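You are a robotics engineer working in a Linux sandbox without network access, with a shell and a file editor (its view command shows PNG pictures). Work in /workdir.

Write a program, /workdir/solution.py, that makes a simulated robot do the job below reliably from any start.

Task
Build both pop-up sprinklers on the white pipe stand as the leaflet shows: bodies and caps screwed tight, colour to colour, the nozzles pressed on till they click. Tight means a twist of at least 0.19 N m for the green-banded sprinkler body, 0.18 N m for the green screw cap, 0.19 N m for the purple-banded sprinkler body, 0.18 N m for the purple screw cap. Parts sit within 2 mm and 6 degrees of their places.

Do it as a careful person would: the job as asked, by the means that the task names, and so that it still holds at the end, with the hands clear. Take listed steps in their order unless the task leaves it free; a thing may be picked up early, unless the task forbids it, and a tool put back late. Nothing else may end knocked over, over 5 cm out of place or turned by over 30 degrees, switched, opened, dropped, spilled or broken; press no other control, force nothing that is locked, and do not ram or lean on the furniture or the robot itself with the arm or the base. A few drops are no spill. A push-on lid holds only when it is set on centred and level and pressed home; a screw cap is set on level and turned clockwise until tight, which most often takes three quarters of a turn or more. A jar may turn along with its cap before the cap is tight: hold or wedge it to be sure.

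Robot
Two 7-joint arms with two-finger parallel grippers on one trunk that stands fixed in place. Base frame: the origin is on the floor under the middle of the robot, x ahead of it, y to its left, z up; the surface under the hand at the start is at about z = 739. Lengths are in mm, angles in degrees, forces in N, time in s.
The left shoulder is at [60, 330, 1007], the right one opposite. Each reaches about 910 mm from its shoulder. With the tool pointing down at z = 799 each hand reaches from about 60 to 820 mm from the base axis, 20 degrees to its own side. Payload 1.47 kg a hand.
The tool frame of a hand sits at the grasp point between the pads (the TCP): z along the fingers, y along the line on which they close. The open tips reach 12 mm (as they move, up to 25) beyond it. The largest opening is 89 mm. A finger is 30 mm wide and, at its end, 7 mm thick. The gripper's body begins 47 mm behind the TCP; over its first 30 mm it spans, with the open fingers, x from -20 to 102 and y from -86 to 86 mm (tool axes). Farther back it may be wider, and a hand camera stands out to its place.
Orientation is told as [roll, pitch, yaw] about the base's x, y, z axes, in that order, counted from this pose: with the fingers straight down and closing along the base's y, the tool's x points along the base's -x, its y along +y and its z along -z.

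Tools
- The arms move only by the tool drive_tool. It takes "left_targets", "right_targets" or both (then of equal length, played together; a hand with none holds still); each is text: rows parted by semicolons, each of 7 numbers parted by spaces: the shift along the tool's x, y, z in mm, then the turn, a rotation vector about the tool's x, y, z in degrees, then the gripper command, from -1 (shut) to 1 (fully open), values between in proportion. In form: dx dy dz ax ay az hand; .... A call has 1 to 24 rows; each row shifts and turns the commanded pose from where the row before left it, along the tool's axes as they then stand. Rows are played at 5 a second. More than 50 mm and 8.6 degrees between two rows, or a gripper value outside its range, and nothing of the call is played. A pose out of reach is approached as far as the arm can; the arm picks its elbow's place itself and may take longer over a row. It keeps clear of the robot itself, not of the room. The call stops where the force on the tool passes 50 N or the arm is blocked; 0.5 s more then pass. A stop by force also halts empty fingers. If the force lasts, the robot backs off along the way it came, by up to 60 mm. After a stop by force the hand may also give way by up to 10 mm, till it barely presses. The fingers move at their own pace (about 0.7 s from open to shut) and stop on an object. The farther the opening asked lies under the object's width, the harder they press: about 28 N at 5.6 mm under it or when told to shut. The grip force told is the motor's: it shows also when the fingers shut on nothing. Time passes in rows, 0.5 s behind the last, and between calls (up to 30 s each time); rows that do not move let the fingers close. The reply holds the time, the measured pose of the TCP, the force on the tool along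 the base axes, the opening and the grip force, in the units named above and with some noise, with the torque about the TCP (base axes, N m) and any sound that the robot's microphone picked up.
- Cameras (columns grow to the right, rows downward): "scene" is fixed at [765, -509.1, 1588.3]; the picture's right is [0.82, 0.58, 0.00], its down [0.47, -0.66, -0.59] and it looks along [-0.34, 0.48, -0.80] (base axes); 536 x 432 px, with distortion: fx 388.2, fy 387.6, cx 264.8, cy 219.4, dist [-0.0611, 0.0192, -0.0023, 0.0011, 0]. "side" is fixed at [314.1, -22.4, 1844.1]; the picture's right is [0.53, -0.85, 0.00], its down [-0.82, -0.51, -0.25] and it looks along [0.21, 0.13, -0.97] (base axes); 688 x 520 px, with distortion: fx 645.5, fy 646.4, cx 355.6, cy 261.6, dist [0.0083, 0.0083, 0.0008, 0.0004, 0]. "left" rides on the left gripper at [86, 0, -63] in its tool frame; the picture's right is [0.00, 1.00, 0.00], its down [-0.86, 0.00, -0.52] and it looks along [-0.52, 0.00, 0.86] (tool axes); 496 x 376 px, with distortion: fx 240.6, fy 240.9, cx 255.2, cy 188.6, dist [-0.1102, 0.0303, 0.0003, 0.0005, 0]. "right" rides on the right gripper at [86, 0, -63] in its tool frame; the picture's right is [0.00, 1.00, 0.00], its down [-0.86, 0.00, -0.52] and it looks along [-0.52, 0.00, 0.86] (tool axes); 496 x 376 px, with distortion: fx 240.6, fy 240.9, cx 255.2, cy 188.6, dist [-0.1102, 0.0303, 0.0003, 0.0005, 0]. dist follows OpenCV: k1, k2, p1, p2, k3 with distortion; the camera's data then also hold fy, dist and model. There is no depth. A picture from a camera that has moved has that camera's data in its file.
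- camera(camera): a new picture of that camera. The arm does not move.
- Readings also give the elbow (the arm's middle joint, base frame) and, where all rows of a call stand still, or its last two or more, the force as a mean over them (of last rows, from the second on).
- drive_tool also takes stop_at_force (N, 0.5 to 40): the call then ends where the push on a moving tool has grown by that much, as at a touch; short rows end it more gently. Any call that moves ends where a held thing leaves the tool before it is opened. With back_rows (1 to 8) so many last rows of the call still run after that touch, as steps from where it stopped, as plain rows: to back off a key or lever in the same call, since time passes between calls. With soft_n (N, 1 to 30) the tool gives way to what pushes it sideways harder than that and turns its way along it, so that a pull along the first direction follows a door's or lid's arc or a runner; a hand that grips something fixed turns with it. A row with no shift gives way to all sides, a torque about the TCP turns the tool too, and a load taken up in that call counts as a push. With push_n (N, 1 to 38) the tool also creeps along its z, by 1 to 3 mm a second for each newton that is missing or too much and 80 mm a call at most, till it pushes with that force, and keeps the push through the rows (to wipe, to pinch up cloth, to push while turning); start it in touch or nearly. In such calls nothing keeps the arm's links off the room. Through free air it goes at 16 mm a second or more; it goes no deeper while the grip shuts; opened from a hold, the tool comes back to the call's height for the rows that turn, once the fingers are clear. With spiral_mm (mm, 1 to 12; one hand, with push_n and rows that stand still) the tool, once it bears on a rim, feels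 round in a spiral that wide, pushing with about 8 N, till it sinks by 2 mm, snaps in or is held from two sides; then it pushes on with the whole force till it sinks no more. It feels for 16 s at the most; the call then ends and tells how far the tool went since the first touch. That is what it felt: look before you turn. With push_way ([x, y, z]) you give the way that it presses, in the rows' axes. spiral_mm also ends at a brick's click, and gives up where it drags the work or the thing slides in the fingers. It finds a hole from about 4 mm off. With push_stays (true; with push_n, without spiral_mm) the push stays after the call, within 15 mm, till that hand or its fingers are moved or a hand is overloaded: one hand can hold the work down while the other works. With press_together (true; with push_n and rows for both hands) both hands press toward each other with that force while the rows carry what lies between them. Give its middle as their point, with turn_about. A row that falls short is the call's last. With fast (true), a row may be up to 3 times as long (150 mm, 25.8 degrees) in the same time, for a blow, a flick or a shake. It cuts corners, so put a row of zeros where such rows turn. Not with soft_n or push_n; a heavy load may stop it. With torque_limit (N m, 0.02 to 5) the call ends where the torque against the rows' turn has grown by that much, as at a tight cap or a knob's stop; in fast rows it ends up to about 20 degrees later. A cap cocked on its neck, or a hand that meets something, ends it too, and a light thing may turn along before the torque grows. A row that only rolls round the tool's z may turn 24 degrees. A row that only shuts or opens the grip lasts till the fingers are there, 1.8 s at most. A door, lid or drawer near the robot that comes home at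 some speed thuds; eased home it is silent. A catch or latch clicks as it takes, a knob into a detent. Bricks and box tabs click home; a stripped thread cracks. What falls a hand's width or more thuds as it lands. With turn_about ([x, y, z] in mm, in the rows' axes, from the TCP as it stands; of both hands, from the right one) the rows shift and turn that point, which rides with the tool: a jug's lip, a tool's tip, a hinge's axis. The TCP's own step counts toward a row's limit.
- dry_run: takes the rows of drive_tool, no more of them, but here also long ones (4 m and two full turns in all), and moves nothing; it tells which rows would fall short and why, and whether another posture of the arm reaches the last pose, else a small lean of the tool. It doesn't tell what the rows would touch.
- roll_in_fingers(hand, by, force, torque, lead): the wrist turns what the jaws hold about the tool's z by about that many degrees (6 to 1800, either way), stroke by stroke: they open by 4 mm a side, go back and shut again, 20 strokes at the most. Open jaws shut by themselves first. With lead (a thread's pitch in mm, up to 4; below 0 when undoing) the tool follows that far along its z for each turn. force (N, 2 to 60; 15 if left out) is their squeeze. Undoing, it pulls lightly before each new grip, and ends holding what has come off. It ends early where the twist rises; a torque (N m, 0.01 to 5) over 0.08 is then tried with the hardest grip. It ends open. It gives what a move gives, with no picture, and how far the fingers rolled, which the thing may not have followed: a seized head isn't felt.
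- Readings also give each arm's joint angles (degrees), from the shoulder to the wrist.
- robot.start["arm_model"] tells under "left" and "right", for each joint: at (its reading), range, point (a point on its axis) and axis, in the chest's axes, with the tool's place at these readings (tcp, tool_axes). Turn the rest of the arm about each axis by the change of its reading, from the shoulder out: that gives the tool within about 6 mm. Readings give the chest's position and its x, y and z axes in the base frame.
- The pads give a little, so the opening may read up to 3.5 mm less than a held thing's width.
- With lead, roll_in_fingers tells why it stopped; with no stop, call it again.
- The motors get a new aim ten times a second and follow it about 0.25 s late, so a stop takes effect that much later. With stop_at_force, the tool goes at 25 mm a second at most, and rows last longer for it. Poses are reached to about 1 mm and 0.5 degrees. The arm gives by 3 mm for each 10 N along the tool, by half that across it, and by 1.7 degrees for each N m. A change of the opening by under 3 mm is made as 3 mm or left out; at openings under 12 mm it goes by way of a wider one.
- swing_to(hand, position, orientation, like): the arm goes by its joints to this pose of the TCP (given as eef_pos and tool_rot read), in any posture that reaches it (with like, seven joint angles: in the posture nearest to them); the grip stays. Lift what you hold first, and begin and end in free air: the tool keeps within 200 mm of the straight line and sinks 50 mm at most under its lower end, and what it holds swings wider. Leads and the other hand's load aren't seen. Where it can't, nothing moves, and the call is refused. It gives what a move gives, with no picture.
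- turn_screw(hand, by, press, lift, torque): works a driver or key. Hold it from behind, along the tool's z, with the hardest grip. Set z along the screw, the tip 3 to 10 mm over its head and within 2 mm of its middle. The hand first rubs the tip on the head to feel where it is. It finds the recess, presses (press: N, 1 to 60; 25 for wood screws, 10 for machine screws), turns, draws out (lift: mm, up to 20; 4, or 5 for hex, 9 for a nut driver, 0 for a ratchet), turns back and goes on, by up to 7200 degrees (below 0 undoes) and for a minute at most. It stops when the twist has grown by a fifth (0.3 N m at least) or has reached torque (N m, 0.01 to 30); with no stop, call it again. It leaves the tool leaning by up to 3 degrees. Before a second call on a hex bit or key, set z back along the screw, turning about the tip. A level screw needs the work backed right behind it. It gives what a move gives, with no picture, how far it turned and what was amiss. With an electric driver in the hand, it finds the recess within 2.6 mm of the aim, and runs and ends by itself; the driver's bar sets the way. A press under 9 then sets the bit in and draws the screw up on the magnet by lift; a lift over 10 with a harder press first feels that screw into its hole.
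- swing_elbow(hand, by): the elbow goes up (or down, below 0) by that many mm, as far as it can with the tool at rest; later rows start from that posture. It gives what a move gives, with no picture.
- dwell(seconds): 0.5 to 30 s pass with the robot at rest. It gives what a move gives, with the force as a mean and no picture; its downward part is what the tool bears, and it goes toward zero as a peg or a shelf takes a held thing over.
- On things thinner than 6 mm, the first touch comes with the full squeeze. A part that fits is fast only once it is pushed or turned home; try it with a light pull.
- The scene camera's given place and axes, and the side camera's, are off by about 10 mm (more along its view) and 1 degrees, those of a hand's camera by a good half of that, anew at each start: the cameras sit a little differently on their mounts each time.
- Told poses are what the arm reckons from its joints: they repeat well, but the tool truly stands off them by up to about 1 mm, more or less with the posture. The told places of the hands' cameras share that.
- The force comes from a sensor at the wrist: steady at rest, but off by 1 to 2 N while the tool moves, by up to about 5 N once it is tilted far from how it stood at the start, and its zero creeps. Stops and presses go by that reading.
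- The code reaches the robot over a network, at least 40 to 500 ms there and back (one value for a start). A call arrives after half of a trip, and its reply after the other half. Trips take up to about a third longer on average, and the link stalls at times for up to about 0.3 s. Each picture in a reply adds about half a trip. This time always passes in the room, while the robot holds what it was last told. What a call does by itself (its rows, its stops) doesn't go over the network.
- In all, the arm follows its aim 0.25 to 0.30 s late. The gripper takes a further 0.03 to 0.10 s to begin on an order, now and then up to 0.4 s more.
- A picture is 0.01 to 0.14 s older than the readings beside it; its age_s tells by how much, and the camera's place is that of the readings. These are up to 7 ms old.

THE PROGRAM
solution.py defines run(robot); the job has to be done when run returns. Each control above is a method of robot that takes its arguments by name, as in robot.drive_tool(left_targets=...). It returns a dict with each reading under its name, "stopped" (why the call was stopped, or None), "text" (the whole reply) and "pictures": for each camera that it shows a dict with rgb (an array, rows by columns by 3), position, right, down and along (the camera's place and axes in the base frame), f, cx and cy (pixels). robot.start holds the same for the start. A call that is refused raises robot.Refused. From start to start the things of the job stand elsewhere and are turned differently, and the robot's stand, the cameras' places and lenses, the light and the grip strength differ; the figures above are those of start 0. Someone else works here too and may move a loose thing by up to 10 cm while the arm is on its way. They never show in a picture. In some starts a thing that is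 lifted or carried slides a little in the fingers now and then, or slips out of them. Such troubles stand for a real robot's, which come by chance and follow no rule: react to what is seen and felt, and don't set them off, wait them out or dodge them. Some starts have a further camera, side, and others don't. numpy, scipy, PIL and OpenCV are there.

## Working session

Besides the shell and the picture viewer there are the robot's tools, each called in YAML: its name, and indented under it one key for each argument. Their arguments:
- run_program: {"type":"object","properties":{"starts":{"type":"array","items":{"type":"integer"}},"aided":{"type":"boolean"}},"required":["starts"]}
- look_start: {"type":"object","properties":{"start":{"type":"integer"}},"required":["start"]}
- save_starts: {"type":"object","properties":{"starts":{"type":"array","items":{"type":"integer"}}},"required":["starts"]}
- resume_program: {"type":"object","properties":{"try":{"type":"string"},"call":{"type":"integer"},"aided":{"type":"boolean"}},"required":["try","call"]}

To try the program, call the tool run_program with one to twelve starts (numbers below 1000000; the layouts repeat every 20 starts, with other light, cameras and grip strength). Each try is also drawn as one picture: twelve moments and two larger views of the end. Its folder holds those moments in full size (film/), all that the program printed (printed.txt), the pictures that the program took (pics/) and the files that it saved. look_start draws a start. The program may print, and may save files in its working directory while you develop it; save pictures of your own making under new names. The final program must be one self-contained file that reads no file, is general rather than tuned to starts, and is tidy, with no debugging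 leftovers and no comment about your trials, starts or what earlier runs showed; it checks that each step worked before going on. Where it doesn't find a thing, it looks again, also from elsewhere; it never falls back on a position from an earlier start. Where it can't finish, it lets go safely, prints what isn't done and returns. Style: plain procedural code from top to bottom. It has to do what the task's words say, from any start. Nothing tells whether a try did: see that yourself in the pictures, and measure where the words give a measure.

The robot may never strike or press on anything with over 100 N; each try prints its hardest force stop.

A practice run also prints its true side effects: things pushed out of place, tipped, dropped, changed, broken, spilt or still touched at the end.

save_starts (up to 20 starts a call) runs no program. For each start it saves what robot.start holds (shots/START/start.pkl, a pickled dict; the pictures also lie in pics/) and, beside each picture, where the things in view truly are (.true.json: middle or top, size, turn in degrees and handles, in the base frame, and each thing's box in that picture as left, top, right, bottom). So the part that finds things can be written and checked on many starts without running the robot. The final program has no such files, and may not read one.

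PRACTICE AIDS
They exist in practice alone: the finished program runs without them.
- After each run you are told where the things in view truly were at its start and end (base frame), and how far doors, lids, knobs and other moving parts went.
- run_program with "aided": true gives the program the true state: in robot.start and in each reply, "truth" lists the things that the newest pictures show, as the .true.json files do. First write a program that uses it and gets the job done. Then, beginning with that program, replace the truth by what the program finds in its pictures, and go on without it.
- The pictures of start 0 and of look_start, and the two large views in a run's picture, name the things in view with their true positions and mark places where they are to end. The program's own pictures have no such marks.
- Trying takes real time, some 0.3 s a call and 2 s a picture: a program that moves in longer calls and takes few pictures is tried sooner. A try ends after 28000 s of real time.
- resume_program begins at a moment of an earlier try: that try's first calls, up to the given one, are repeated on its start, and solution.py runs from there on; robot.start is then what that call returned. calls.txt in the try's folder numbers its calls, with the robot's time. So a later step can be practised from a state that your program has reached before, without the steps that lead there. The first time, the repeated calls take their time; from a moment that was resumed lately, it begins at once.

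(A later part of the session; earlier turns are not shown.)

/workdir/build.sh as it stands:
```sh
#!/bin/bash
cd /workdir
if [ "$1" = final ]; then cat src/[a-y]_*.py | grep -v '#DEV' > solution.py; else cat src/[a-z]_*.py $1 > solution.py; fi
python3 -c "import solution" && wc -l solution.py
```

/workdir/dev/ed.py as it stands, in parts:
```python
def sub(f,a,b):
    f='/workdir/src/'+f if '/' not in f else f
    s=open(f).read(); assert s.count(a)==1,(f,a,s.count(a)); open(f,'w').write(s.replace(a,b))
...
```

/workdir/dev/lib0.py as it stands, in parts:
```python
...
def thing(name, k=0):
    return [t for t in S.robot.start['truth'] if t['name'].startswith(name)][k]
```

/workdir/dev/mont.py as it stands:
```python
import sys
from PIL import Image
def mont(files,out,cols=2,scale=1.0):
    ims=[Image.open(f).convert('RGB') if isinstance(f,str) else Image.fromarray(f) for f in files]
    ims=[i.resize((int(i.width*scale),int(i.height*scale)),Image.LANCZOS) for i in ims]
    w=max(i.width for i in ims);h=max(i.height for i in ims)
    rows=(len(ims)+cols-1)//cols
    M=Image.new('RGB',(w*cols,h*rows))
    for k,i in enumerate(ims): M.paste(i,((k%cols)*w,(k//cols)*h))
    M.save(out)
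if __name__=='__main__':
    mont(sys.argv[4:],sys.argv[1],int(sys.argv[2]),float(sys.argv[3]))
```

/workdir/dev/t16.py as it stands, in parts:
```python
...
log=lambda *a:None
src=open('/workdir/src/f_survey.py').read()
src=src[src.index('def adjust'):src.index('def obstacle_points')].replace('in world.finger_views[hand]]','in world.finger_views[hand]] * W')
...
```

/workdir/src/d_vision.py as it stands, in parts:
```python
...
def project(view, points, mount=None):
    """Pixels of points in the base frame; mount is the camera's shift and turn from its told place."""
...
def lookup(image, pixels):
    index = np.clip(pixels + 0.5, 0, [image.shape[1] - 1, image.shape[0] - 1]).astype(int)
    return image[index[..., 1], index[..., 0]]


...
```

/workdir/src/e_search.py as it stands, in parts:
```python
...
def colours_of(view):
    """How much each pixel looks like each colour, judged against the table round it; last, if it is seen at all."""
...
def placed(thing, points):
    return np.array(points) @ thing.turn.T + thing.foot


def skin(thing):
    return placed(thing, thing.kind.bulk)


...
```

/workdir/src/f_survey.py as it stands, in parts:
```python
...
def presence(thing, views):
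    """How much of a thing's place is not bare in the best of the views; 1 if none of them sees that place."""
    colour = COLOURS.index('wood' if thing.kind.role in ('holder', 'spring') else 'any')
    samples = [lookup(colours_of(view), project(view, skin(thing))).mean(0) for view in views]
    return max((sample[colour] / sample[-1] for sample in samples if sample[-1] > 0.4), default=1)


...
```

```bash
cd /workdir && cat src/e_search.py src/g_plan.py
```

```text
# ---------------------------------------------------------------- finding things by colour

# How freely a fit may shift a thing along x, y and z and turn it about them.
ACROSS, ON_TABLE, ANY_WAY = (3, 3, 0.02, 0.01, 0.01, 0.01), (3, 3, 0.5, 0.01, 0.01, 3), (3, 3, 3, 3, 3, 3)
CELL, CORNER, CELLS = 3, np.array([120, -840]), np.array([360, 560])
COLOURS = ('green', 'purple', 'red', 'yellow', 'white', 'dark', 'grey', 'wood', 'wire', 'light', 'any', 'bare')


def ramp(values, start, end):
    return np.clip((values - start) / (end - start), 0, 1)


def tones(view):
    """Brightness, redness and blueness of each pixel, as logarithms."""
    return np.log(view.image + 8) @ np.float32([[1 / 3, 1, 0], [1 / 3, -1, -1], [1 / 3, 0, 1]])


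def table_tone(views):
    points = np.c_[grid(1, 0.05, 2) * [120, 450] + [510, 0], np.full(41 ** 2, world.table)]
    return np.median(np.vstack([lookup(tones(view), project(view, points))[lookup(view.free, project(view, points)) > 0]
                                for view in views]), axis=0)


def colours_of(view):
    """How much each pixel looks like each colour, judged against the table round it; last, if it is seen at all."""
    if view.colours is None:
        tone, ground = tones(view), world.tone[view.hand]
        small = cv2.resize(tone, None, fx=0.25, fy=0.25, interpolation=cv2.INTER_AREA)
        for width in (1.5, 1, 1):
            alike = np.exp(-(((small - ground) / [0.2, 0.05, 0.08] / width) ** 2).sum(2))
            alike *= cv2.resize(view.free, alike.shape[::-1])
            sums = cv2.GaussianBlur(np.dstack([alike[..., None] * small + ground / 30, alike + 1 / 30]), (0, 0), 8)
            ground = sums[..., :3] / sums[..., 3:]
        level, red, blue = np.moveaxis(tone - cv2.resize(ground, tone.shape[1::-1]), 2, 0)
        green, purple = ramp(-red, 0.25, 0.4), ramp(blue + np.minimum(red, 0.1), 0.25, 0.4)
        scarlet, yellow = ramp(red - blue.clip(0), 0.22, 0.4), ramp(-blue, 0.28, 0.42) * (1 - green)
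        wood = ramp(red - blue, 0.03, 0.1) * (1 - scarlet)
        plain = ramp(blue - red, 0.07, 0.2) * (1 - green) * (1 - purple)
        grain = cv2.GaussianBlur(abs(level - cv2.GaussianBlur(level, (0, 0), 1.5)), (0, 0), 1.5)
        dark = ramp(-level, 0.4, 0.7) * (1 - green) * (1 - wood)
        grey, light = plain * ramp(-level, 0, 0.2) * ramp(level, -1.2, -0.8), plain * ramp(level, -0.35, 0)
        wire = ramp(blue - red, 0.02, 0.12) * ramp(grain, 0.01, 0.04) * (1 - green) * (1 - purple)
        white = ramp(blue - red, 0.05, 0.15) * ramp(level, 0.05, 0.22) * (1 - purple)
        anything = np.minimum(plain + dark + green + purple + scarlet + yellow, 1)
        view.colours = np.dstack([green, purple, scarlet, yellow, white, dark, grey, np.maximum(wood, wire), wire, light,
                                  anything, 1 - anything, np.ones_like(level)]).astype(np.float32) * view.free[..., None]
    return view.colours


def colour_layer(views, height):
    """The colours that the views agree on, for each cell of a level plane over the table."""
    coarse = np.dstack(np.indices(CELLS // 8) * 8 + 3.5) * CELL + CORNER
    coarse = np.dstack([coarse, np.full(CELLS // 8, world.table + height)])
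    total = sum(cv2.remap(colours_of(view), cv2.resize(np.float32(project(view, coarse)), CELLS[::-1].tolist()),
                          None, cv2.INTER_LINEAR) for view in views)
    return np.uint8(250 * np.moveaxis(total[..., :-1] / np.maximum(total[..., -1:], 1.5), 2, 0)).copy()


def probes(kind, height, pitch):
    """Points, colours and weights: points on a resting thing count for it, points round it against it."""
    points = np.vstack([points for points, _ in kind.patches]) @ spin('y', pitch).T + height * UP
    colours = np.concatenate([[COLOURS.index(colour)] * len(points) for points, colour in kind.patches])
    if kind.role == 'body' and pitch % 180 == 0:
        colours[:] = COLOURS.index('any')
    around = kind.around
    if around is None:
        flat = points * [1, 1, 0]
        around = (flat[:, None] + 8 * spin('z', np.arange(0, 360, 45))[:, :, 0]).reshape(-1, 3)
        around = around[KDTree(np.unique(np.r_[flat, flat / 2], axis=0)).query(around)[0] > 7.3]
        around[::2, 2] = (points[:, 2].max() - 5) * (kind.role in SEATS)
    inner, outer = (np.random.default_rng(0).permutation(len(some))[:120] for some in (points, around))
    weights = np.bincount(colours[inner])[colours[inner]] ** -0.5
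    return (np.r_[points[inner], around[outer]], np.r_[colours[inner], [COLOURS.index(kind.unlike)] * len(outer)],
            np.r_[weights / weights.sum(), np.full(len(outer), -1 / len(outer))])


def search(kind, rest, layer, vacant, count=1):
    """The best matches for a kind of thing in one of its ways to rest; they differ in yaw or, if it is round, in place."""
    def best(seeds, steps):
        scores = sum(weight / 250 * cells.take(seeds + step, mode='clip') for cells, step, weight in zip(maps, steps, weights))
        return seeds[scores.argmax()], scores.max()

    points, colours, weights = probes(kind, *rest)
    maps = [(layer(4 * round(point[2] / 4))[colour] * (vacant | (weight < 0))).ravel()
            for point, colour, weight in zip(points, colours, weights)]
    anchor = np.lexsort((norm(points, axis=1), colours, weights < 0))[0]
    is_round = kind.role in SEATS and rest[1] % 180 == 0
    yaws = [0] * count if is_round else kind.yaws
    seeds = np.flatnonzero(ndimage.maximum_filter(maps[anchor].reshape(CELLS), 25 if is_round else 3) > 80)
    seeds = np.random.default_rng(0).permutation(seeds)[:500000 // len(yaws)]
    found, near = [], np.int_(grid(6, 1, 2)) @ [CELLS[1], 1]
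    for yaw in yaws:
        steps = np.rint((points - points[anchor]) @ spin('z', yaw).T / CELL).astype(int) @ [CELLS[1], 1, 0]
        seed, score = best(best(np.r_[0, seeds], steps)[0] + near, steps)
        place = np.array(divmod(seed, CELLS[1])) * CELL + CORNER - (spin('z', yaw) @ points[anchor])[:2]
        found.append(SimpleNamespace(kind=kind, foot=np.r_[place, world.table + rest[0]],
                                     turn=spin('z', yaw) @ spin('y', rest[1]), rest=rest, score=score))
        if is_round:
            seeds = np.setdiff1d(seeds, seed + np.add.outer(near, near))
    return [max(some, key=lambda thing: thing.score) for some in np.array_split(found, count)]


def placed(thing, points):
    return np.array(points) @ thing.turn.T + thing.foot


def skin(thing):
    return placed(thing, thing.kind.bulk)


def changed(thing, **changes):
    return SimpleNamespace(**{**vars(thing), **changes})


def footprint(points):
    """The cells under a convex body."""
    cells = np.int32(np.rint((points[:, :2] - CORNER) / CELL))[:, ::-1]
    return cv2.fillConvexPoly(np.zeros(CELLS, np.uint8), cv2.convexHull(cells.copy()), 1) > 0


def vacant_cells(things):
    """The cells of the table top that these things leave free."""
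    taken = np.any([footprint(placed(thing, points)) for thing in things for points, _ in thing.kind.patches], axis=0)
    return world.top & ~world.clutter & ~ndimage.maximum_filter(taken, 5)


def mean_seen(values):
    return np.nansum(values) / max(np.isfinite(values).sum(), 1)


def is_propped(thing):
    return thing.rest not in thing.kind.rests


def refined(thing, views, spread=None, reaches=(3, 2, 1.5, 1.5)):
    """The thing, shifted and turned by about that spread till its outline lies on the edges in the views."""
    def place(values):
        return cv2.Rodrigues(np.radians(values[3:]))[0] @ thing.turn, thing.foot + values[:3], None

    sightings = [(view, partial(outline, thing.kind.rods), place) for view in views]
    values, support = fit(sightings, np.zeros(6), spread or (ANY_WAY if is_propped(thing) else ON_TABLE), reaches)
    turn, foot, _ = place(values)
    return changed(thing, foot=foot, turn=turn, support=mean_seen(support))


def likeness(thing, view):
    """How far a thing's picture has its colours, and how far the rim round it is covered; nan if it is out of sight."""
    labels, colours = np.full_like(view.free, 255), colours_of(view)
    free = colours[..., -1] > 0
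    patches = [(placed(thing, points), colour) for points, colour in thing.kind.patches]
    if np.mean(lookup(free, project(view, skin(thing)))) < 0.4:
        return np.nan, np.nan
    for points, colour in sorted(patches, key=lambda patch: -norm(patch[0].mean(0) - eye(view))):
        cv2.fillConvexPoly(labels, cv2.convexHull(np.int32(project(view, points).round())), COLOURS.index(colour))
    inside = [colours[(labels == colour) & free, colour] for colour in np.unique(labels[free])[:-1]]
    away = cv2.distanceTransform(np.uint8(labels == 255), cv2.DIST_L2, 3) * norm(patches[0][0][0] - eye(view)) / view.focal[0]
    rim = colours[(away > 6) & (away < 11) & free, COLOURS.index(thing.kind.unlike)]
    return np.average([some.mean() for some in inside], weights=[len(some) ** 0.5 for some in inside]), rim.mean()


def rated(thing, views, spread=None):
    """The thing, refined, with its merit by its edges and its colours."""
    thing = refined(thing, views, spread, (6, 4, 3, 2, 1.5))
    shares = np.array([likeness(thing, view) for view in views]) @ [1, -1]
    return changed(thing, merit=thing.support + mean_seen(shares) + 0.05 * upright(thing) - 0.1 * is_propped(thing))


def found_anew(thing, views):
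    """The best match for a thing that may have been pushed and turned a little."""
    shifts, guesses = grid(21, 1.5, 2) @ np.eye(2, 3), []
    for turn in spin('z', np.arange(-15, 15.1, 1.5)) @ thing.turn:
        votes = 0
        for view in views:
            points, tangents = outline(thing.kind.rods, (eye(view) - thing.foot) @ turn)[:, ::4] @ turn.T
            votes += edge_votes(view, points + thing.foot, tangents, shifts)
        guesses.append(changed(thing, turn=turn, foot=thing.foot + shifts[votes.argmax()], score=votes.max()))
    guesses.sort(key=lambda guess: -guess.score)
    return max((rated(guess, views) for guess in [thing, *guesses[:3]]), key=lambda guess: guess.merit)


# ---------------------------------------------------------------- choosing grips

SLACK = 14
TILTS = (0, 8, -8, 16, -16, 28, -28, 35, -35, 45, -45, 55, 62)


def upright(thing):
    return thing.turn[2, 2] > 0.5


def lying(thing):
    return abs(thing.turn[2, 2]) < 0.5


def in_hand(thing, pose):
    """A part in the axes of a hand whose pads have centred it."""
    axis = thing.turn[:, 2] @ axes(pose)
    return changed(thing, foot=(thing.foot - pose[:3]) @ axes(pose) * [1, 0, 1], turn=spin('y', heading(axis[[2, 0]])))


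def carried():
    """The part in the hand, in the base frame."""
    pose = hand_pose(world.load.hand)
    return changed(world.load, foot=pose[:3] + axes(pose) @ world.load.foot, turn=axes(pose) @ world.load.turn)


def slant(load):
    """The tilt at which the hand holds its load upright."""
    return heading(load.turn[[2, 0], 2] * [-1, 1])


def can_stand(load):
    return abs(slant(load)) < 70


def holding(load, foot, yaw):
    """The pose that stands the load on that foot; a load that the hand cannot stand up is laid on its side."""
    pose = np.array([0, 0, 0, yaw, 0, slant(load) - (0 if can_stand(load) else np.copysign(90, slant(load)))])
    return shifted(pose, foot - axes(pose) @ load.foot)


def off_table(pose, opening):
    return shifted(pose, max(0, 0.5 - ground_gaps(pose, opening)[0]) * UP)


def laid(load, spot, yaw):
    """The pose that sets the load down on a spot of the table, and the part as it then rests."""
    rest = load.kind.rests[not can_stand(load)]
    foot = np.r_[spot, world.table + rest[0]]
    pose = holding(load, foot, yaw)
    turn = spin('z', heading(axes(pose) @ load.turn[:, 2])) @ spin('y', rest[1])
    return pose, changed(load, rest=rest, foot=foot, turn=turn)


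def grasp(thing, tilt, yaw, share=1):
    """The pose that grips a part at that share of its usual height, and the load that this gives.

    A part that lies low is taken with the low corner of the pads.
    """
    kind = thing.kind
    if lying(thing):
        yaw += wrap(2 * (heading(thing.turn[:, 2]) - yaw)) / 2
    from_above = upright(thing) and (kind.role != 'seal' or tilt == 0)
    hold = share * kind.holds[0 if from_above else 1 if lying(thing) else 2]
    width = 2 * max(radius for radius, _, low, high, _ in kind.tubes if low - 5.5 < hold < high + 5.5)
    point, pose = placed(thing, hold * UP), np.array([0., 0, 0, yaw, 0, tilt])
    for aside in -np.sign(tilt) * np.arange(11):
        pose[:3] = point - axes(pose) @ [aside, 0, tip_length(width) - 5.5]
        if ground_gaps(pose, width)[0] > 1.5:
            break
    pose = off_table(pose, width)
    return pose, changed(in_hand(thing, pose), width=width, hold=hold)


def over_post(load, colour, yaw, aside):
    """The pose that holds the load over a post, so far aside that the camera sees past it."""
    foot = post(colour).foot + (stack_height(colour) + hover(load)) * UP
    return holding(load, foot - aside * spin('z', yaw)[:, 0], yaw)


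def work_yaws(hand, load, colour):
    """The longest clockwise run of yaws at which the hand can bring its load onto a post."""
    foot, obstacles = post(colour).foot, obstacle_points()
    obstacles = obstacles[norm((obstacles - foot)[:, :2], axis=1) > 25]
    runs = [[]]
    for yaw in heading(foot - SHOULDER[hand]) + np.arange(147, -148, -21):
        low, opening = holding(load, foot + seat(colour, load.kind.role) * UP, yaw), load.width + SLACK
        if room(hand, low, opening, obstacles) > 5 and all(
                access(hand, over_post(load, colour, yaw, aside), opening, obstacles, load) > 5 for aside in (0, 25)):
            runs[-1].append(yaw)
        else:
            runs.append([])
    return max(runs, key=len)


def can_fit(hand, load, colour):
    return can_stand(load) and len(work_yaws(hand, load, colour)) > 3 * (load.kind.role in ('body', 'cap'))


def free_room():
    """How far each cell lies from the nearest thing or edge of the table."""
    return ndimage.distance_transform_edt(vacant_cells([world.stand, *world.loose]), CELL)


def skimming(load, polar, obstacles):
    """A polar pose at the least height that leaves room round the hand and its load, and how far the load could fall."""
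    pose = from_polar(load.hand, polar)
    ground = world.table - (placed(load, load.kind.bulk) @ axes(pose)[2]).min()
    for fall in hover(load) + np.arange(8, 240, 20):
        lifted = raised(load.hand, polar * [1, 1, 0, 1, 1, 1], ground + fall, False)
        if abs(lifted[0] - polar[0]) > 30:
            break
        if room(load.hand, from_polar(load.hand, lifted), load.width, obstacles, load) > hover(load):
            return lifted, fall
    return polar, np.inf


def low_way(load, goal):
    """Polar poses that lead to the goal so that a load that slipped out would fall least far, and onto bare table."""
    hand, obstacles, free, best = load.hand, obstacle_points(), free_room(), (np.inf, [])
    start, end = to_polar(hand, hand_pose(hand)), to_polar(hand, goal)
    for bend in sorted(grid(2, 1, 2), key=norm):
        middle, risk, corners = (start + end) / 2 + np.r_[bend * [70, 9], 0, 0, 0, 0], 0, [start]
        for pose in sweep(hand, start, middle, 20) + sweep(hand, middle, end, 20)[1:]:
            polar, fall = skimming(load, to_polar(hand, pose), obstacles)
            risk += 30 + fall + 3 * max(40 - lookup(free.T, (pose[:2] - CORNER) / CELL), 0)
            height = max(corners[-1][2], polar[2])
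            corners += [raised(hand, place, height, False) for place in (corners[-1], polar) if place[2] < height - 5]
            corners.append(polar)
            if risk >= best[0]:
                break
        else:
            best = risk, corners + [end]
    return best[1]


def staging(hand, load, colour, origin):
    """A free spot where the hand can set its load down for the hand that works best at the post, and a yaw for it.

    A part that is laid on its side keeps far from the table's edge, and leaves room for a grip that stands it up.
    """
    foot, obstacles = post(colour).foot, obstacle_points()
    fitter = min(HANDS, key=lambda other: abs(norm((foot - SHOULDER[other])[:2]) - 470))
    free, inland = free_room()[::9, ::9], ndimage.distance_transform_edt(world.top, CELL)[::9, ::9]
    spots = np.argwhere(free > 45) * 9 * CELL + CORNER
    safety = 10 * np.minimum(free, 90) + 4 * np.minimum(inland, 120 if can_stand(load) else 250)
    costs = norm(spots - origin[:2], axis=1) + norm(spots - foot[:2], axis=1) - safety[free > 45]
    spots = [spot for spot in spots[np.argsort(costs)] if 340 < norm(spot - SHOULDER[fitter][:2]) < 620
             and norm(spot - SHOULDER[hand][:2]) < 720 and SIDE[fitter] * spot[1] > -230]
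    best = 6, None
    for spot, turn in product(spots[:80], (0, 35, -35, 70, -70, 110, -110, 145, -145)):
        yaw = heading(spot - SHOULDER[hand][:2]) + turn
        pose, part = laid(load, spot, yaw)
        gap = access(hand, off_table(pose, load.width), load.width + SLACK, obstacles, load)
        if lying(part) and gap > best[0]:
            next_grip, _ = grasp(part, 55, heading(-part.turn[:, 2]))
            gap = min(gap, max(access(other, next_grip, load.width + SLACK, obstacles) for other in HANDS))
        if gap > best[0]:
            best = gap, (spot, yaw)
        if best[0] > 20:
            break
    return best[1]


def goes_direct(hand, thing, load, colour):
    """Whether a grip also serves at the post.  Parts that are pressed or screwed go on at a slant only if they must."""
    if abs(slant(load)) > 1 and load.kind.role not in ('stem', 'spring', 'filter'):
        if not upright(thing) or any(can_fit(other, grasp(thing, 0, 0)[1], colour) for other in HANDS):
            return False
    return can_fit(hand, load, colour)


def grip_options(thing):
    """All grips of a part with their costs, each for setting it down on the way and for going straight to the post."""
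    turns, shares = ((0, 180), (1, 0.7, 0.45, 0.2)) if lying(thing) else (range(0, 360, 15), [1])
    for hand, tilt, turn, share in product(HANDS, TILTS, turns, shares):
        pose, load = grasp(thing, tilt, heading(thing.turn[:, 2]) + turn, share)
        distance, _, _, roll, _, _ = to_polar(hand, pose)
        release, _ = laid(load, (0, 0), 0)
        fall = max(-ground_gaps(release, load.width)[0], 0)
        repeats = sum(norm(np.r_[(pose - old)[:3], wrap(pose - old)[3:]]) < 25 for old in world.tried)
        cost = (15 * (tilt != 0) + (tilt ** 2 + release[5] ** 2) / 45 + (abs(roll) + abs(distance - 480)) / 20
                + 100 * (1 - share) + 60 * repeats)
        if abs(slant(load)) < 156:
            yield cost + (100 if can_stand(load) else 400) + 20 * fall, False, hand, pose, share, load
        if share == 1 and can_stand(load):
            yield cost, True, hand, pose, share, load


def plan(thing, colour):
    """The hand and the grip to pick a part with, and whether it then goes straight to its post."""
    obstacles, works, best = obstacle_points(thing), {}, (np.inf, None)
    for cost, direct, hand, pose, share, load in sorted(grip_options(thing), key=lambda option: option[0]):
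        key = direct, hand, round(slant(load)), share
        if cost >= best[0] or not works.get(key, True):
            continue
        gap = access(hand, pose, load.width + SLACK, obstacles)
        cost += max(14 - gap, 0) ** 2
        if gap < 1 or cost >= best[0]:
            continue
        if key not in works:
            works[key] = goes_direct(hand, thing, load, colour) if direct else staging(hand, load, colour, thing.foot)
        if works[key]:
            best = cost, (hand, (pose[5], pose[3], share), direct)
    if best[1] is None:
        world.doubt = True
        raise Retry(f'no hand can get at the {thing.kind.name}')
    log('PLAN', thing.kind.name, thing.foot.round(), round(best[0]), best[1])  #DEV
    return best[1]
```

```bash
cd /workdir && cat src/h_work.py src/z_dev.py
```

```text
# ---------------------------------------------------------------- picking up and setting down

def pick(thing, hand, how, ready):
    """Looks at a part again from near, grips it and lifts it."""
    views = inspect(hand, placed(thing, thing.kind.length / 2 * UP), how[1])
    world.loose = [other for other in world.loose if other is not thing]
    near = ndimage.maximum_filter(footprint(skin(thing)), 15)
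    rivals = matches(thing.kind.role, views, layers([table_only(view) for view in views]), near, world.surveys > 1)
    seen = max(sum(rivals, [rated(thing, views)]), key=lambda match: match.merit + match.turn[:, 2] @ thing.turn[:, 2] / 40)
    dev_found('close', seen)  #DEV
    if seen.merit < 0.8:
        world.doubt = True
        raise Retry(f'that is no {thing.kind.name}')
    if seen.kind is not thing.kind:
        world.loose = [changed(other, kind=thing.kind) if other.kind is seen.kind else other for other in world.loose]
    if seen.kind is not thing.kind or norm(seen.foot - thing.foot) > 15 or seen.turn[:, 2] @ thing.turn[:, 2] < 0.9:
        world.loose.append(seen)
        raise Retry(f'the {thing.kind.name} lies otherwise than it seemed')
    world.loose.append(seen)
    pose, load = grasp(seen, *how)
    rise = (skin(seen)[:, 2].max() - world.table + 14 - ground_gaps(pose, load.width)[0]) * UP
    world.tried.append(pose)
    grip(hand, load.width + SLACK)
    travel(hand, shifted(pose, rise))
    views.append(look(hand))
    thing = refined(seen, views)
    log('  low', (thing.foot - seen.foot).round(2), 'z', round(thing.foot[2] - world.table - thing.rest[0], 2), round(thing.support, 2), round(refined(thing, views[-1:], [0.01] * 6, [1.5]).support, 2), round(float(presence(thing, views[-1:])), 2))  #DEV
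    if presence(thing, views[-1:]) < 0.3 or refined(thing, views[-1:], reaches=[1.5]).support < 0.25:
        raise Retry(f'the {thing.kind.name} is not under the hand')
    if not is_propped(thing):
        thing.foot[2] = world.table + thing.rest[0]
    pose, load = grasp(thing, *how)
    tare(hand)
    settle(hand, shifted(pose, rise), 1.5)
    move(hand, shifted(pose, 1.5 * UP), 5, stop_at_force=5)
    if not arrived(hand, pose) or 'leant' in world.readings['text']:
        move(hand, shifted(pose, rise))
        raise Retry(f'the {hand} arm met something on its way to the {thing.kind.name}')
    settle(hand, pose, 0.5)
    grip(hand, load.width + 4)
    before = hand_pose(hand)
    width = grip(hand, 0)
    log('  gripped', width, load.width, (before - pose).round(2), (hand_pose(hand) - before).round(2), felt(hand)[0].round(1))  #DEV
    if not -4 < width - load.width < 2:
        grip(hand, load.width + SLACK)
        move(hand, shifted(pose, rise))
        raise Retry(f'the fingers did not get the {thing.kind.name}')
    world.loose.pop()
    world.load = changed(in_hand(thing, before), hand=hand, width=load.width, hold=load.hold, ready=ready)
    world.load.bias = slippage(cover_fingers(take_view(hand)))[0]
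    nudge(hand, (hover(load) + 6) * UP, 7)


def slid(load, values):
    """The load after it has shifted along the pads' x and z and turned about their y and x."""
    turn, pivot = spin('y', values[2]) @ spin('x', values[3]), placed(load, load.hold * UP)
    return changed(load, foot=pivot + turn @ (load.foot - pivot) + [values[0], 0, values[1]], turn=turn @ load.turn)


def slippage(view):
    """How far the load seems to have slid along its axis, and to have tipped to one side between the pads."""
    def place(values):
        load = slid(world.load, values)
        return axes(view.pose) @ load.turn, view.pose[:3] + axes(view.pose) @ load.foot, None

    shape, pads = partial(outline, world.load.kind.rods), axes(view.pose).T[::2]
    turn, foot, _ = place(np.zeros(4))
    points, tangents = shape((eye(view) - foot) @ turn) @ turn.T
    shifts = grid(round(world.load.kind.length ** 0.5 * 2), 1, 2)
    likely = shifts[np.argsort(-edge_votes(view, points + foot, tangents, shifts @ pads))[:6]]
    fits = [fit([(view, shape, place)], [*shift, 0, 0], (1, 1, 0.5, 5), (4, 3, 2, 1.5, 1.5)) for shift in [(0, 0), *likely]]
    values, support = max(fits, key=lambda result: np.nan_to_num(result[1][0]) - min(norm(result[0][:2]) / 60, 0.1))
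    ray = pads @ (points.mean(0) + foot - eye(view))
    axis = pads @ turn[:, 2]
    surest = axis - 0.95 * ray * (ray @ axis) / (ray @ ray)
    log('  load', values.round(1), support.round(2), fits[0][1].round(2), round(surest @ values[:2] / (surest @ axis), 1), opening_of(view.hand))  #DEV
    return surest @ values[:2] / (surest @ axis), values[3]


def follow_load(view):
    """Notes it if the view shows that the load has moved in the fingers since it was gripped."""
    along, aside = slippage(view)
    along -= world.load.bias
    if abs(along) > 1.5:
        log('  SLID', round(along, 1))  #DEV
        world.load = slid(world.load, [*along * world.load.turn[::2, 2], 0, 0])
    if abs(aside) > 2.5 and world.load.kind.role == 'filter':
        world.load = slid(world.load, [0, 0, 0, aside])


def let_go(hand, height):
    """Opens the fingers and lifts them over that height."""
    opening, world.load = opening_of(hand) + SLACK, None
    grip(hand, opening)
    nudge(hand, max(height + 12 - world.table - ground_gaps(hand_pose(hand), opening)[0], 5) * UP, 12)


def set_down(colour):
    """Stands the load on a free spot of the table, from where it can be picked up well."""
    hand = world.load.hand
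    place = staging(hand, world.load, colour, carried().foot)
    if place is None:
        raise RuntimeError(f'there is no room for the {world.load.kind.name}')
    carry(shifted(laid(world.load, *place)[0], hover(world.load) * UP))
    look(hand)
    pose, thing = laid(world.load, *place)
    tare(hand)
    if not move(hand, shifted(off_table(pose, thing.width), 3 * UP), 3, stop_at_force=4):
        sink(hand, thing.foot, thing.foot[2] - 25, 2)
    log('  set down', (carried().foot - thing.foot).round(1), felt(hand)[0].round(1))  #DEV
    grip(hand, thing.width + 3.5)
    world.loose.append(thing)
    let_go(hand, skin(thing)[:, 2].max())


# ---------------------------------------------------------------- fitting

def wrong_grip(trouble):
    """Marks the load to be set down and gripped anew."""
    world.load.ready = False
    return Retry(f'the {world.load.kind.name} {trouble}')


def note_fitted(colour, roles):
    world.fitted[colour] = roles
    world.stand.kind = stand_kind()


def sink(hand, aim, floor, force, step=1.5):
    """Lowers the load in small steps over the aim till it is at the floor, pushes with that force or clicks.

    It gives way to side forces, and tells whether it reached the floor.
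    """
    for _ in range(100):
        foot, push = carried().foot, felt(hand)[0]
        dev_step(hand, aim)  #DEV
        if foot[2] <= floor or push[2] >= force or world.clicked:
            break
        aside = 0.5 * (aim - foot)[:2] if norm(push[:2]) < 1.5 else 0.15 * push[:2]
        nudge(hand, np.r_[np.clip(aside, -1.5, 1.5), -min(step, max(foot[2] - floor, 1))])
    return foot[2] <= floor


def comply(hand, push, turn=0, **options):
    """One small move that gives way to side forces, brings the push nearer to that asked and turns the load."""
    here, foot = hand_pose(hand), carried().foot
    shift = np.clip((felt(hand)[0] - push * UP) * [0.15, 0.15, 0.4], -2, 2)
    poses = [np.r_[foot + spin('z', turn * share) @ (here[:3] - foot) + shift * share, here[3] + turn * share, here[4:]]
             for share in np.linspace(0, 1, int(abs(turn) / 8.3) + 2)]
    stopped = drive(hand, poses, **options)
    dev_step(hand, None)  #DEV
    return stopped


def bear(hand, push):
    for _ in range(12):
        if norm(felt(hand)[0] - push * UP) < 1.5:
            break
        comply(hand, push)


def thread(hand, aim, floor, force=3, step=1.5):
    """Sinks the load to the floor; where it catches on a rim, it tries again a little to the side."""
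    for radius, angle in [(0, 0), *product((0.8, 1.6, 2.4), (0, 180, 60, 240, 120, 300))]:
        if radius: log('  PECK', radius, angle)  #DEV
        if sink(hand, aim + radius * spin('z', angle + 37 * radius)[:, 0], floor, force, step):
            return
        bear(hand, 0)
        nudge(hand, 4 * UP)
        if felt(hand)[0][2] < -2:
            log('  HELD', felt(hand)[0])  #DEV
            return
    raise wrong_grip('does not go in')


def twist(hand):
    """The torque against a clockwise turn of the load about its axis."""
    force, torque = felt(hand)
    return (torque + np.cross(hand_pose(hand)[:3] - carried().foot, force) / 1000)[2]


def regrip(hand, yaw):
    """Opens the fingers, turns back round the part to that yaw and grips it again."""
    bear(hand, 0)
    load, part, start = world.load, carried(), hand_pose(hand)
    back = (yaw - start[3]) % 360
    world.load = None
    grip(hand, load.width + SLACK)
    drive(hand, [holding(load, part.foot, start[3] + turn) for turn in np.linspace(0, back, int(back / 8.3) + 2)])
    move(hand, holding(load, part.foot, yaw))
    settle(hand, holding(load, part.foot, yaw), 0.6)
    load = in_hand(part, hand_pose(hand))
    grip(hand, 0)
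    world.load = load
    check_hold()


def screw(hand, yaws):
    """Turns the load clockwise, stroke by stroke, till it stops, and tightens it.  One that jams at once is undone."""
    strokes = 0
    for _ in range(60):
        left = (hand_pose(hand)[3] - yaws[-1] + 30) % 360 - 30
        if left < 10:
            strokes += 1
            regrip(hand, yaws[0])
            bear(hand, 5)
        elif comply(hand, 5, -min(left, 41), torque_limit=0.12) or twist(hand) > 0.12:
            bear(hand, 10)
            for _ in range(15):
                if twist(hand) < 1.6 * TIGHT:
                    comply(hand, 10, -1.5)
            log('  tight', round(twist(hand), 2), strokes)  #DEV
            if twist(hand) > 1.25 * TIGHT and strokes:
                return
            if twist(hand) > 1.25 * TIGHT:
                comply(hand, 0, (yaws[0] + 10 - hand_pose(hand)[3]) % 360)
                raise wrong_grip('has jammed')
    raise RuntimeError(f'the {world.load.kind.name} does not get tight')


def press_on(hand, aim, floor):
    """Sets the load where it begins to slide onto its seat, and pushes it as hard as the grip allows."""
    sink(hand, aim, floor, 1.5)
    thread(hand, aim, max(carried().foot[2] - 1.2, floor + 5.5), 16)
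    sink(hand, carried().foot, floor - 3, 22)


def tamp(hand, top, yaw, least, most):
    """Presses with the shut finger tips on a part till it clicks or is home; tells whether it is."""
    pose = np.r_[top + (tip_length(0) + 22) * UP, yaw, 0, 0]
    move(hand, pose)
    grip(hand, 0)
    tare(hand)
    settle(hand, pose, 0.7)
    move(hand, shifted(pose, -24 * UP), 3, stop_at_force=4)
    for _ in range(30):
        force, excess = felt(hand)[0], hand_pose(hand)[2] - tip_length(0) - top[2]
        if world.clicked or excess < -3 or force[2] > (least if excess < 2 else most):
            break
        nudge(hand, np.r_[0.15 * force[:2], -1.5])
    log('  tamp', force.round(1), round(excess, 1), world.clicked)  #DEV
    nudge(hand, 45 * UP, 8)
    return world.clicked or excess < 2.5


def take_back(hand, colour, part):
    """Tries a part on a post with a light pull, and keeps it if it comes off."""
    pose, _ = grasp(part, 0, hand_pose(hand)[3])
    grip(hand, part.width + SLACK)
    move(hand, pose, 5, stop_at_force=5)
    grip(hand, 0)
    if move(hand, shifted(pose, 25 * UP), 2, stop_at_force=3):
        let_go(hand, skin(part)[:, 2].max())
        return
    world.load = in_hand(part, pose)
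    note_fitted(colour, world.fitted[colour][:-1])
    raise wrong_grip('did not click')


def take_aim(hand, colour, yaw):
    """Brings the load over a post; tells where the post's axis is, and where the stem on it stands."""
    world.post_views = world.post_views or inspect_post(hand, colour, yaw)
    carry(over_post(world.load, colour, yaw, 25))
    views, world.post_views = world.post_views + [look(hand)], []
    if norm(skin(found_anew(world.stand, views[-1:])) - skin(world.stand), axis=1).mean() > 3:
        raise Retry('the stand has shifted')
    axis = top = refined(post(colour, ('post', 'body', 'cap')), views, ACROSS)
    if 'stem' in world.fitted[colour]:
        top = refined(changed(post(colour, ['stem', 'filter']), foot=axis.foot), views, ACROSS)
    log('  aim', (axis.foot - post(colour).foot).round(2), round(axis.support, 2), (top.foot - axis.foot).round(2), round(top.support, 2))  #DEV
    mouth = top.foot + stack_height(colour) * UP
    move(hand, holding(world.load, mouth + hover(world.load) * UP, yaw))
    tare(hand)
    move(hand, holding(world.load, mouth + 6 * UP, yaw), 3, stop_at_force=4)
    return axis.foot, top.foot


def within_reach(hand, floor, rim):
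    """That floor, or how low the load's foot gets before the finger tips meet the rim."""
    return max(floor, carried().foot[2] - ground_gaps(hand_pose(hand), opening_of(hand))[0] + rim + 2 - world.table)


def insert(hand, colour, axis, top, yaws):
    """Lowers the load from over its post to its seat, in the way that its role needs."""
    role = world.load.kind.role
    mouth, floor = world.table + stack_height(colour), world.table + seat(colour, role)
    rim = world.table + seat(colour, 'body') + world.kit[colour]['body'].length
    if role == 'body':
        thread(hand, axis, mouth - 3.5)
        sink(hand, carried().foot, floor, 4)
        screw(hand, yaws)
    elif role == 'stem':
        thread(hand, axis, mouth - 4)
        thread(hand, axis, within_reach(hand, floor + 6, rim), step=3)
        sink(hand, axis, within_reach(hand, floor - 3, rim), 2)
    elif role == 'spring':
        thread(hand, top, mouth - 10)
        thread(hand, top, within_reach(hand, floor, rim + 3), step=3)
    elif role == 'seal':
        thread(hand, top, mouth - 3.5)
        sink(hand, axis, rim + 3, 36, 2)
        thread(hand, axis, floor + 3, min(felt(hand)[0][2] + 10, 42))
        sink(hand, axis, floor - 3, min(felt(hand)[0][2] + 8, 42))
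    elif role == 'cap':
        thread(hand, axis, rim + 8, step=3)
        thread(hand, axis, rim + 1)
        sink(hand, carried().foot, floor, 4)
        screw(hand, yaws)
    elif role == 'filter':
        thread(hand, top, mouth - 3.5)
        sink(hand, carried().foot, within_reach(hand, floor, mouth), 10)
    else:
        press_on(hand, top, floor)
    log('  FITTED', world.load.kind.name, (carried().foot - [*axis[:2], floor]).round(1), felt(hand)[0].round(1), world.clicked)  #DEV
    bear(hand, 0)


def deliver(colour):
    """Takes the load to its post, fits it and lets go."""
    hand, kind = world.load.hand, world.load.kind
    if not can_fit(hand, world.load, colour):
        raise wrong_grip('has to be gripped anew')
    yaws = work_yaws(hand, world.load, colour)
    yaw = yaws[0 if kind.role in ('body', 'cap') else len(yaws) // 2]
    axis, top = take_aim(hand, colour, yaw)
    insert(hand, colour, axis, top, yaws)
    part = carried()
    note_fitted(colour, world.fitted[colour] + [kind.role])
    crown = top + stack_height(colour) * UP
    let_go(hand, max(crown[2], skin(part)[:, 2].max()))
    if kind.role == 'filter' and not tamp(hand, crown, yaw, 8, 25):
        raise RuntimeError('the filter does not go home')
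    if kind.role == 'nozzle' and not (world.clicked or tamp(hand, crown, yaw, 42, 42)):
        take_back(hand, colour, part)


def confirm(colour, role):
    """Makes sure that the part fitted last shows on its post; a spring is hidden in its body."""
    foot = post(colour).foot
    hand = min(HANDS, key=lambda hand: norm(hand_pose(hand)[:3] - foot) + norm(SHOULDER[hand] - foot) / 2)
    views = inspect_post(hand, colour, hand_pose(hand)[3])
    part = refined(post(colour, ['stem' if role == 'spring' else role]), views, (3, 3, 3, 0.01, 0.01, 0.01))
    merit = part.support + np.nan_to_num([likeness(part, view)[0] for view in views]).max()
    log('  CHECK', (part.foot - post(colour).foot).round(2), round(part.support, 2), round(merit, 2))  #DEV
    if merit < 0.6:
        note_fitted(colour, world.fitted[colour][:-1])
        world.doubt = True
        raise Retry(f'the {role} is not on the {colour} post')


def fit_part(colour, role):
    """Fetches a part and fits it, by way of a free spot on the table where it first needs another grip."""
    world.tried = []
    for _ in range(25):
        try:
            world.clicked = False
            if world.doubt:
                survey()
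            if role in world.fitted[colour]:
                confirm(colour, role)
                return
            if not world.load:
                thing = find(world.kit[colour][role], colour)
                hand, how, ready = plan(thing, colour)
                if ready:
                    world.post_views = inspect_post(hand, colour, how[1])
                pick(thing, hand, how, ready)
            if world.load.ready:
                deliver(colour)
            else:
                set_down(colour)
        except Retry as reason:
            print(f'Trying again: {reason}.')
            log('RETRY', reason)  #DEV
    raise RuntimeError(f'the {role} of the {colour} sprinkler could not be fitted')


def clear_hands():
    """Leaves a part that is still held on its post or on the table, and takes both hands aside."""
    with suppress(Retry, RuntimeError):
        if world.load and not any(norm((carried().foot - post(colour).foot)[:2]) < 20
                                  and carried().foot[2] < world.table + stack_height(colour) - 3 for colour in POSTS):
            set_down('green')
    if world.load:
        let_go(world.load.hand, skin(carried())[:, 2].max())
    for hand in HANDS:
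        with suppress(Retry):
            park(hand)


def run(robot):
    vars(world).update(robot=robot, readings=dict(robot.start), kit=make_kit(), props=make_props(), table=740.,
                       opening=dict.fromkeys(HANDS, WIDE_OPEN), mount=dict.fromkeys(HANDS, np.zeros(6)),
                       finger_views={}, tone={}, fitted={colour: ['post'] for colour in POSTS}, stand=None,
                       leaflet=None, loose=[], clutter=np.zeros(CELLS, bool), load=None, clicked=False, doubt=True,
                       surveys=0, post_views=[])
    dev_start()  #DEV
    to_do = list(product(STEPS, POSTS))
    try:
        for hand in HANDS:
            swing(hand, PARKED[hand])
        while to_do:
            fit_part(*to_do[0][::-1])
            to_do.pop(0)
        print('Both sprinklers are built.')
    except (RuntimeError, robot.Refused) as reason:
        print(f'Stopped: {reason}. Not done:', ', '.join(f'{role} ({colour})' for role, colour in to_do))
        log('STOPPED', reason)  #DEV
    clear_hands()


import pickle, time
np.set_printoptions(suppress=True, linewidth=200, legacy='1.25')
dev = SimpleNamespace(truth={}, n=0, aim=np.zeros(3), t0=time.time())
def log(*a): print(f"[{world.readings['time_s']:.0f} p{dev.n}]", *a, file=open('log.txt', 'a'))
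def dev_note(T):
    for t in T or []:
        old = dev.truth.setdefault(t['name'], [])
        two = t['name'] in ('wiper seal', 'nozzle filter', 'wooden parts holder')
        near = [o for o in old if norm(np.subtract(o['centre'], t['centre'])) < 3 and abs(o['tilt'] - t['tilt']) < 3] if 'tilt' in t else []
        if world.load and all(x in t['name'] for x in world.load.kind.name.split()):
            c = carried(); d = t['centre'] - placed(c, c.kind.length / 2 * UP)
            if norm(d) < 40:
                tilt = np.degrees(np.arccos(c.turn[2, 2]))
                if norm(d) > 2.2 or abs(tilt - t['tilt']) > 1.6: log('  TRUTH load off', (d @ axes(hand_pose(c.hand))).round(1), 'tilt', t['tilt'], round(tilt, 1))
                continue
        if not near:
            if len(old) > two: log('  TRUTH', t['name'], t['centre'], t.get('yaw'), t.get('tilt'), t.get('foot_top_z'))
            old.append(t)
def dev_start(): dev_note(world.robot.start.get('truth'))
def dev_view(hand, reply):
    dev.n += 1; dev_note(reply.get('truth'))
    d = lambda t: t and dict(name=t.kind.name, **{k: v for k, v in vars(t).items() if k != 'kind'})
    pic = dict(reply['pictures'][hand]); pic['rgb'] = cv2.imencode('.png', pic['rgb'])[1]
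    pickle.dump(dict(hand=hand, pic=pic, truth=reply.get('truth'), last={k: v for k, v in world.readings.items() if k not in ('pictures', 'truth')},
                     mount=world.mount, table=world.table, tone=world.tone, fitted=world.fitted, load=d(world.load), stand=d(world.stand), leaflet=d(world.leaflet),
                     loose=[d(t) for t in world.loose], rim=getattr(world, 'rim', None), clutter=np.packbits(world.clutter), top=np.packbits(getattr(world, 'top', world.clutter))), open(f'v{dev.n:03d}.pkl', 'wb'))
def dev_drive(hand, reply, options):
    more = [l for l in reply['text'].split('\n') if not l.startswith(('left', 'right', 'chest', 'time_s', 'stopped', 'truth', 'stops so', 'hardest'))]
    if more or reply['stopped']: log('  >>', (reply['stopped'] or '')[:200], str(more)[:200], options, opening_of(hand))
def dev_found(tag, thing):
    c = placed(thing, getattr(thing.kind, 'length', 0) / 2 * UP)
    e = min([norm((c - t['centre'])[:2]) for n, T in dev.truth.items() if all(x in n for x in thing.kind.name.split()) for t in T], default=-1)
    log('  ', tag, thing.kind.name, c.round(), thing.rest[1], 'score', round(float(thing.score), 2), round(thing.support, 2), round(thing.merit, 2), 'err', round(e, 1), 'BAD' if e > 4 else '')
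def dev_step(hand, aim):
    if aim is not None: dev.aim = aim
    print(f"[{world.readings['time_s']:.0f}]", world.load.kind.name, (carried().foot - [*dev.aim[:2], world.table]).round(1), hand_pose(hand)[3:].round(1), felt(hand)[0].round(1), felt(hand)[1].round(2), opening_of(hand), file=open('steps.txt', 'a'))
```

```bash
cd /workdir && cat dev/off.py dev/ed.py dev/sum.py; ls -d */ ; ls tries | tail -20; df -h . | tail -1
```

```text
import glob,pickle,time,sys,os
for f in sorted(glob.glob('/workdir/src/[a-y]_*.py')): exec(compile(open(f).read(),f,'exec'))
sys.path.insert(0,'/workdir/dev')
from mont import mont
np.set_printoptions(suppress=True,precision=2,linewidth=200)
def log(*a): print(*a)
def loadview(f,h=None):
    d=pickle.load(open(f,'rb')); h=h or ('left' if 'left' in os.path.basename(f) else 'right')
    world.readings=d['last']; v=make_view(h,d['pic']); v.truth=d['truth']
    R=v.turn@Rotation.from_euler('zyx',[90,-31.13,0],degrees=True).as_matrix().T
    v.pose=np.r_[v.place-R@dict(left=[87,.33,-62.85],right=[85.5,0,-62.35])[h],Rotation.from_matrix(R*[1,-1,-1]).as_euler('ZXY',degrees=True)*[1,1,-1]]
    return v
def rundir(s): return glob.glob(f'/workdir/runs/01[456]_start{s}')[0]
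def load(s):
    D=rundir(s); g=lambda p:[loadview(f) for f in sorted(glob.glob(f'{D}/{p}.pkl'))]
    return g('sv_*'),g('fing_*'),g('st_*'),pickle.load(open(D+'/truth.pkl','rb'))
def overlay(v,uv,cen=None,half=60,z=6,uv2=None):
    if cen is None: cen=(uv.min(0)+uv.max(0))/2
    x0,y0=int(cen[0])-half,int(cen[1])-half
    M=np.array([[z,0,-(x0-.5)*z-.5],[0,z,-(y0-.5)*z-.5]],float)
    im=cv2.warpAffine(v.image.astype(np.uint8),M,(int(2*half*z),int(2*half*z)),flags=cv2.INTER_CUBIC)
    for U,col in ((uv,(255,0,0)),(uv2,(0,255,255))):
        if U is None: continue
        for p in U@M[:,:2].T+M[:,2]:
            if np.abs(p).max()<1e4: cv2.circle(im,(int(round(p[0])),int(round(p[1]))),1,col,-1)
    return im
def ortho(v,origin,yaw,z,half=(160,140),res=.4):
    a,b=np.meshgrid(np.arange(-half[0],half[0],res),-np.arange(-half[1],half[1],res))
    P=np.stack([a,b,0*a+z],-1)@spin('z',yaw).T+origin
    u=project(v,P).astype(np.float32)
    return cv2.remap(v.image,u,None,cv2.INTER_CUBIC).clip(0,255).astype(np.uint8)
def tubes_of(n):
    if 'stem' in n: return stem_tubes(99 if 'short' in n else 134)
    if 'spring' in n: return spring_tubes(59.5 if 'short' in n else 94.5)
    if 'cap' in n: return cap_tubes(n.split()[0])
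    if 'spray' in n: return nozzle_tubes(n.split()[0])
    if 'seal' in n: return SEAL_TUBES
    if 'filter' in n: return FILTER_TUBES
    if 'body' in n: return body_tubes(85 if 'green' in n else 120,n.split('-')[0])
def restore(run,n):
    """View n of a try, with the world as it was."""
    d=pickle.load(open(glob.glob(f'/workdir/runs/{run}')[0]+f'/v{n:03d}.pkl','rb'))
    if not hasattr(world,'kit'): world.kit=make_kit(); world.props=make_props()
    vars(world).update(readings=d['last'],mount=d['mount'],table=d['table'],tone=d['tone'],fitted=d['fitted'],rim=d['rim'],doubt=False,surveys=1,tried=[])
    for k in('clutter','top'): setattr(world,k,np.unpackbits(d[k]).reshape(CELLS)>0)
    K={k.name:k for k in [*world.kit['green'].values(),*world.kit['purple'].values(),*vars(world.props).values(),stand_kind()]}
    mk=lambda t:t and SimpleNamespace(kind=K[t['name']],**{k:v for k,v in t.items() if k!='name'})
    world.load,world.stand,world.leaflet=map(mk,(d['load'],d['stand'],d['leaflet'])); world.loose=[mk(t) for t in d['loose']]
    d['pic']['rgb']=cv2.imdecode(d['pic']['rgb'],1); v=make_view(d['hand'],d['pic']); v.truth=d['truth']
    return cover_fingers(v)
def show(v,t,half=60,z=4): return overlay(v,project(v,placed(t,outline(t.kind.rods,(eye(v)-t.foot)@t.turn)[0])),half=half,z=z)
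def quality(t,V):
    q=[]
    for v in V:
        P,Tn=outline(t.kind.rods,(eye(v)-t.foot)@t.turn); P=placed(t,P); u=project(v,P); f=lookup(v.free,u)>0
        if f.sum()<20: continue
        miss,stg=nearest_edges(v,u[f],edge_normals(v,P[f],Tn[f]@t.turn.T),2); q.append(np.mean(np.exp(-(miss/.7)**2)*np.minimum(stg/5,1)))
    return np.mean(q)
def tune(cases,make,p,step=.4,rounds=3,spread=(3,3,1,.01,.01,3)):
    p=np.array(p,float)
    def f(p): 
        return np.mean([quality(changed(t,kind=make(p,t)),V) for t,V in cases])
    for r in range(rounds):
        cases=[(refined(changed(t,kind=make(p,t)),V,spread,(8,6,4,3,2,1.5) if r==0 else (2,1.5)),V) for t,V in cases]
        for i in range(len(p)):
            d=np.arange(-3,4)*step/(r+1); q=[f(p+np.eye(len(p))[i]*x) for x in d]; p[i]+=d[np.argmax(q)]
        print(p,round(max(q),3),flush=True)
    return cases
dev=SimpleNamespace()
def judge(t,T):
    c=placed(t,getattr(t.kind,'length',0)/2*UP)
    def err(u):
        e=norm((c-u['centre'])[:2])
        if t.kind.role in SEATS:
            d=abs(u['tilt']-t.rest[1]); e+=100*(d>30 and not(t.kind.role=='spring' and d>150))+100*(abs(c[2]-u['centre'][2])>5)
        return e
    return min([err(u) for u in T if all(x in u['name'] for x in t.kind.name.split())],default=-1)
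def dev_found(tag,t):
    e=judge(t,T); false=max([f for f in dev.found if f.kind is t.kind and judge(f,T)>(5 if tag=="close" else 110)],key=lambda f:f.merit,default=None)
    if t.kind.role!='holder' and (e>3 or t.merit<1.1 or (false and false.merit>t.merit-.25) or tag!='survey') or t.merit<1: print('  ',tag,t.kind.name,t.rest[1],np.round([t.score,t.support,t.merit,e],2),'false',false and np.round([false.rest[1],false.score,false.support,false.merit,judge(false,T)],2),flush=True)
def resurvey(run):
    """Repeats the first survey of a try offline."""
    import re
    global look_from,T,dev_found
    L=open(glob.glob(f'/workdir/runs/{run}')[0]+'/log.txt').read().split('\n')
    pn=lambda l:int(re.search(r' p(\d+)\]',l).group(1))
    M={l.split()[3]:(pn(l),np.array(re.findall(r'-?\d+\.\d*',l.split('array')[-1])[:6],float)) for l in L if ' mount ' in l}
    last=pn([l for l in L if 'adjust' in l][0]); FV={}
    for h in HANDS:
        FV[h]=[restore(run,M[h][0]-k) for k in (0,1)]
        for v in FV[h]: v.free[:]=1
    V=[restore(run,n) for n in (range(M['right'][0]+1,last+1) if last-M['right'][0]>6 else [M[h][0]+k for h in HANDS for k in range(1,7)])]; T=sum([v.truth or [] for v in V],[])
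    world.finger_views=FV; world.surveys=0; it=iter(V); look_from=lambda h,p:next(it)
    survey(); return V
def dump(f):
    d=lambda t:t and dict(name=t.kind.name,**{k:v for k,v in vars(t).items() if k!='kind'})
    pickle.dump({**{k:getattr(world,k) for k in 'table fitted clutter top rim'.split()},'things':[d(t) for t in (world.stand,world.leaflet,*world.loose)]},open(f,'wb'))
def undump(f):
    if not hasattr(world,'kit'): world.kit=make_kit(); world.props=make_props()
    vars(world).update(pickle.load(open(f,'rb')),load=None,doubt=False,tried=[])
    K={k.name:k for k in [*world.kit['green'].values(),*world.kit['purple'].values(),*vars(world.props).values(),stand_kind()]}
    world.stand,world.leaflet,*world.loose=[SimpleNamespace(kind=K[t['name']],**{k:v for k,v in t.items() if k!='name'}) for t in world.things]
def sub(f,a,b):
    f='/workdir/src/'+f if '/' not in f else f
    s=open(f).read(); assert s.count(a)==1,(f,a,s.count(a)); open(f,'w').write(s.replace(a,b))
def between(f,a,b,new):
    f='/workdir/src/'+f if '/' not in f else f
    s=open(f).read(); i=s.index(a); j=s.index(b,i+1) if b else len(s); open(f,'w').write(s[:i]+new+s[j:])
import sys,re,glob,numpy as np
for d in sorted(sum([glob.glob('/workdir/runs/'+a) for a in sys.argv[1:]],[])):
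    L=open(d+'/log.txt').read().split('\n'); g=lambda k:[l for l in L if k in l]; num=lambda s:[float(x) for x in re.findall(r'-?\d+\.\d*',s)]
    ck=np.array([num(l.split('CHECK')[1]) for l in g('CHECK')]).reshape(-1,5)
    print(d[-12:],'tight',[l.split('tight ')[1] for l in g(' tight ')],'peck',len(g('PECK')),'held',len(g('HELD')),'slid',len(g('SLID')),'short',len(g('FELL')),'thud',len(g('thud')),'snap',len(g('snap')),
      'check',len(ck) and (ck[:,4].min(),ck[:,2].min(),ck[:,2].max()) and np.array([ck[:,4].min(),ck[:,2].min(),ck[:,2].max()]),'stand',min([num(l)[-1] for l in g('  stand [')],default=0),'tamp',[(round(num(l.split('tamp')[1])[2]),num(l.split('tamp')[1])[3]) for l in g('tamp')])
    for l in L:
        if ('>>' in l and not any(k in l for k in('as much as was asked','amount asked','heard: snap','left the tool'))) or '50 N' in l or 'STOPPED' in l or 'BAD' in l and 'holder' not in l: print('    ',l[:170])
dev/
pics/
runs/
shots/
src/
src_old/
start0/
v/
worlds/
/dev/vda        252G  6.4G   75G   8% /ls: cannot access 'tries': No such file or directory
```

```bash
cd /workdir && python3 - <<'E'
exec(open('dev/ed.py').read())
sub('f_survey.py',"""    samples = [lookup(colours_of(view), project(view, skin(thing))).mean(0) for view in views]
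""","""    points = placed(thing, np.vstack([points for points, _ in thing.kind.patches]))
    samples = [lookup(colours_of(view), project(view, points)).mean(0) for view in views]
""")
E
./build.sh
```

```text
1764 solution.py
```

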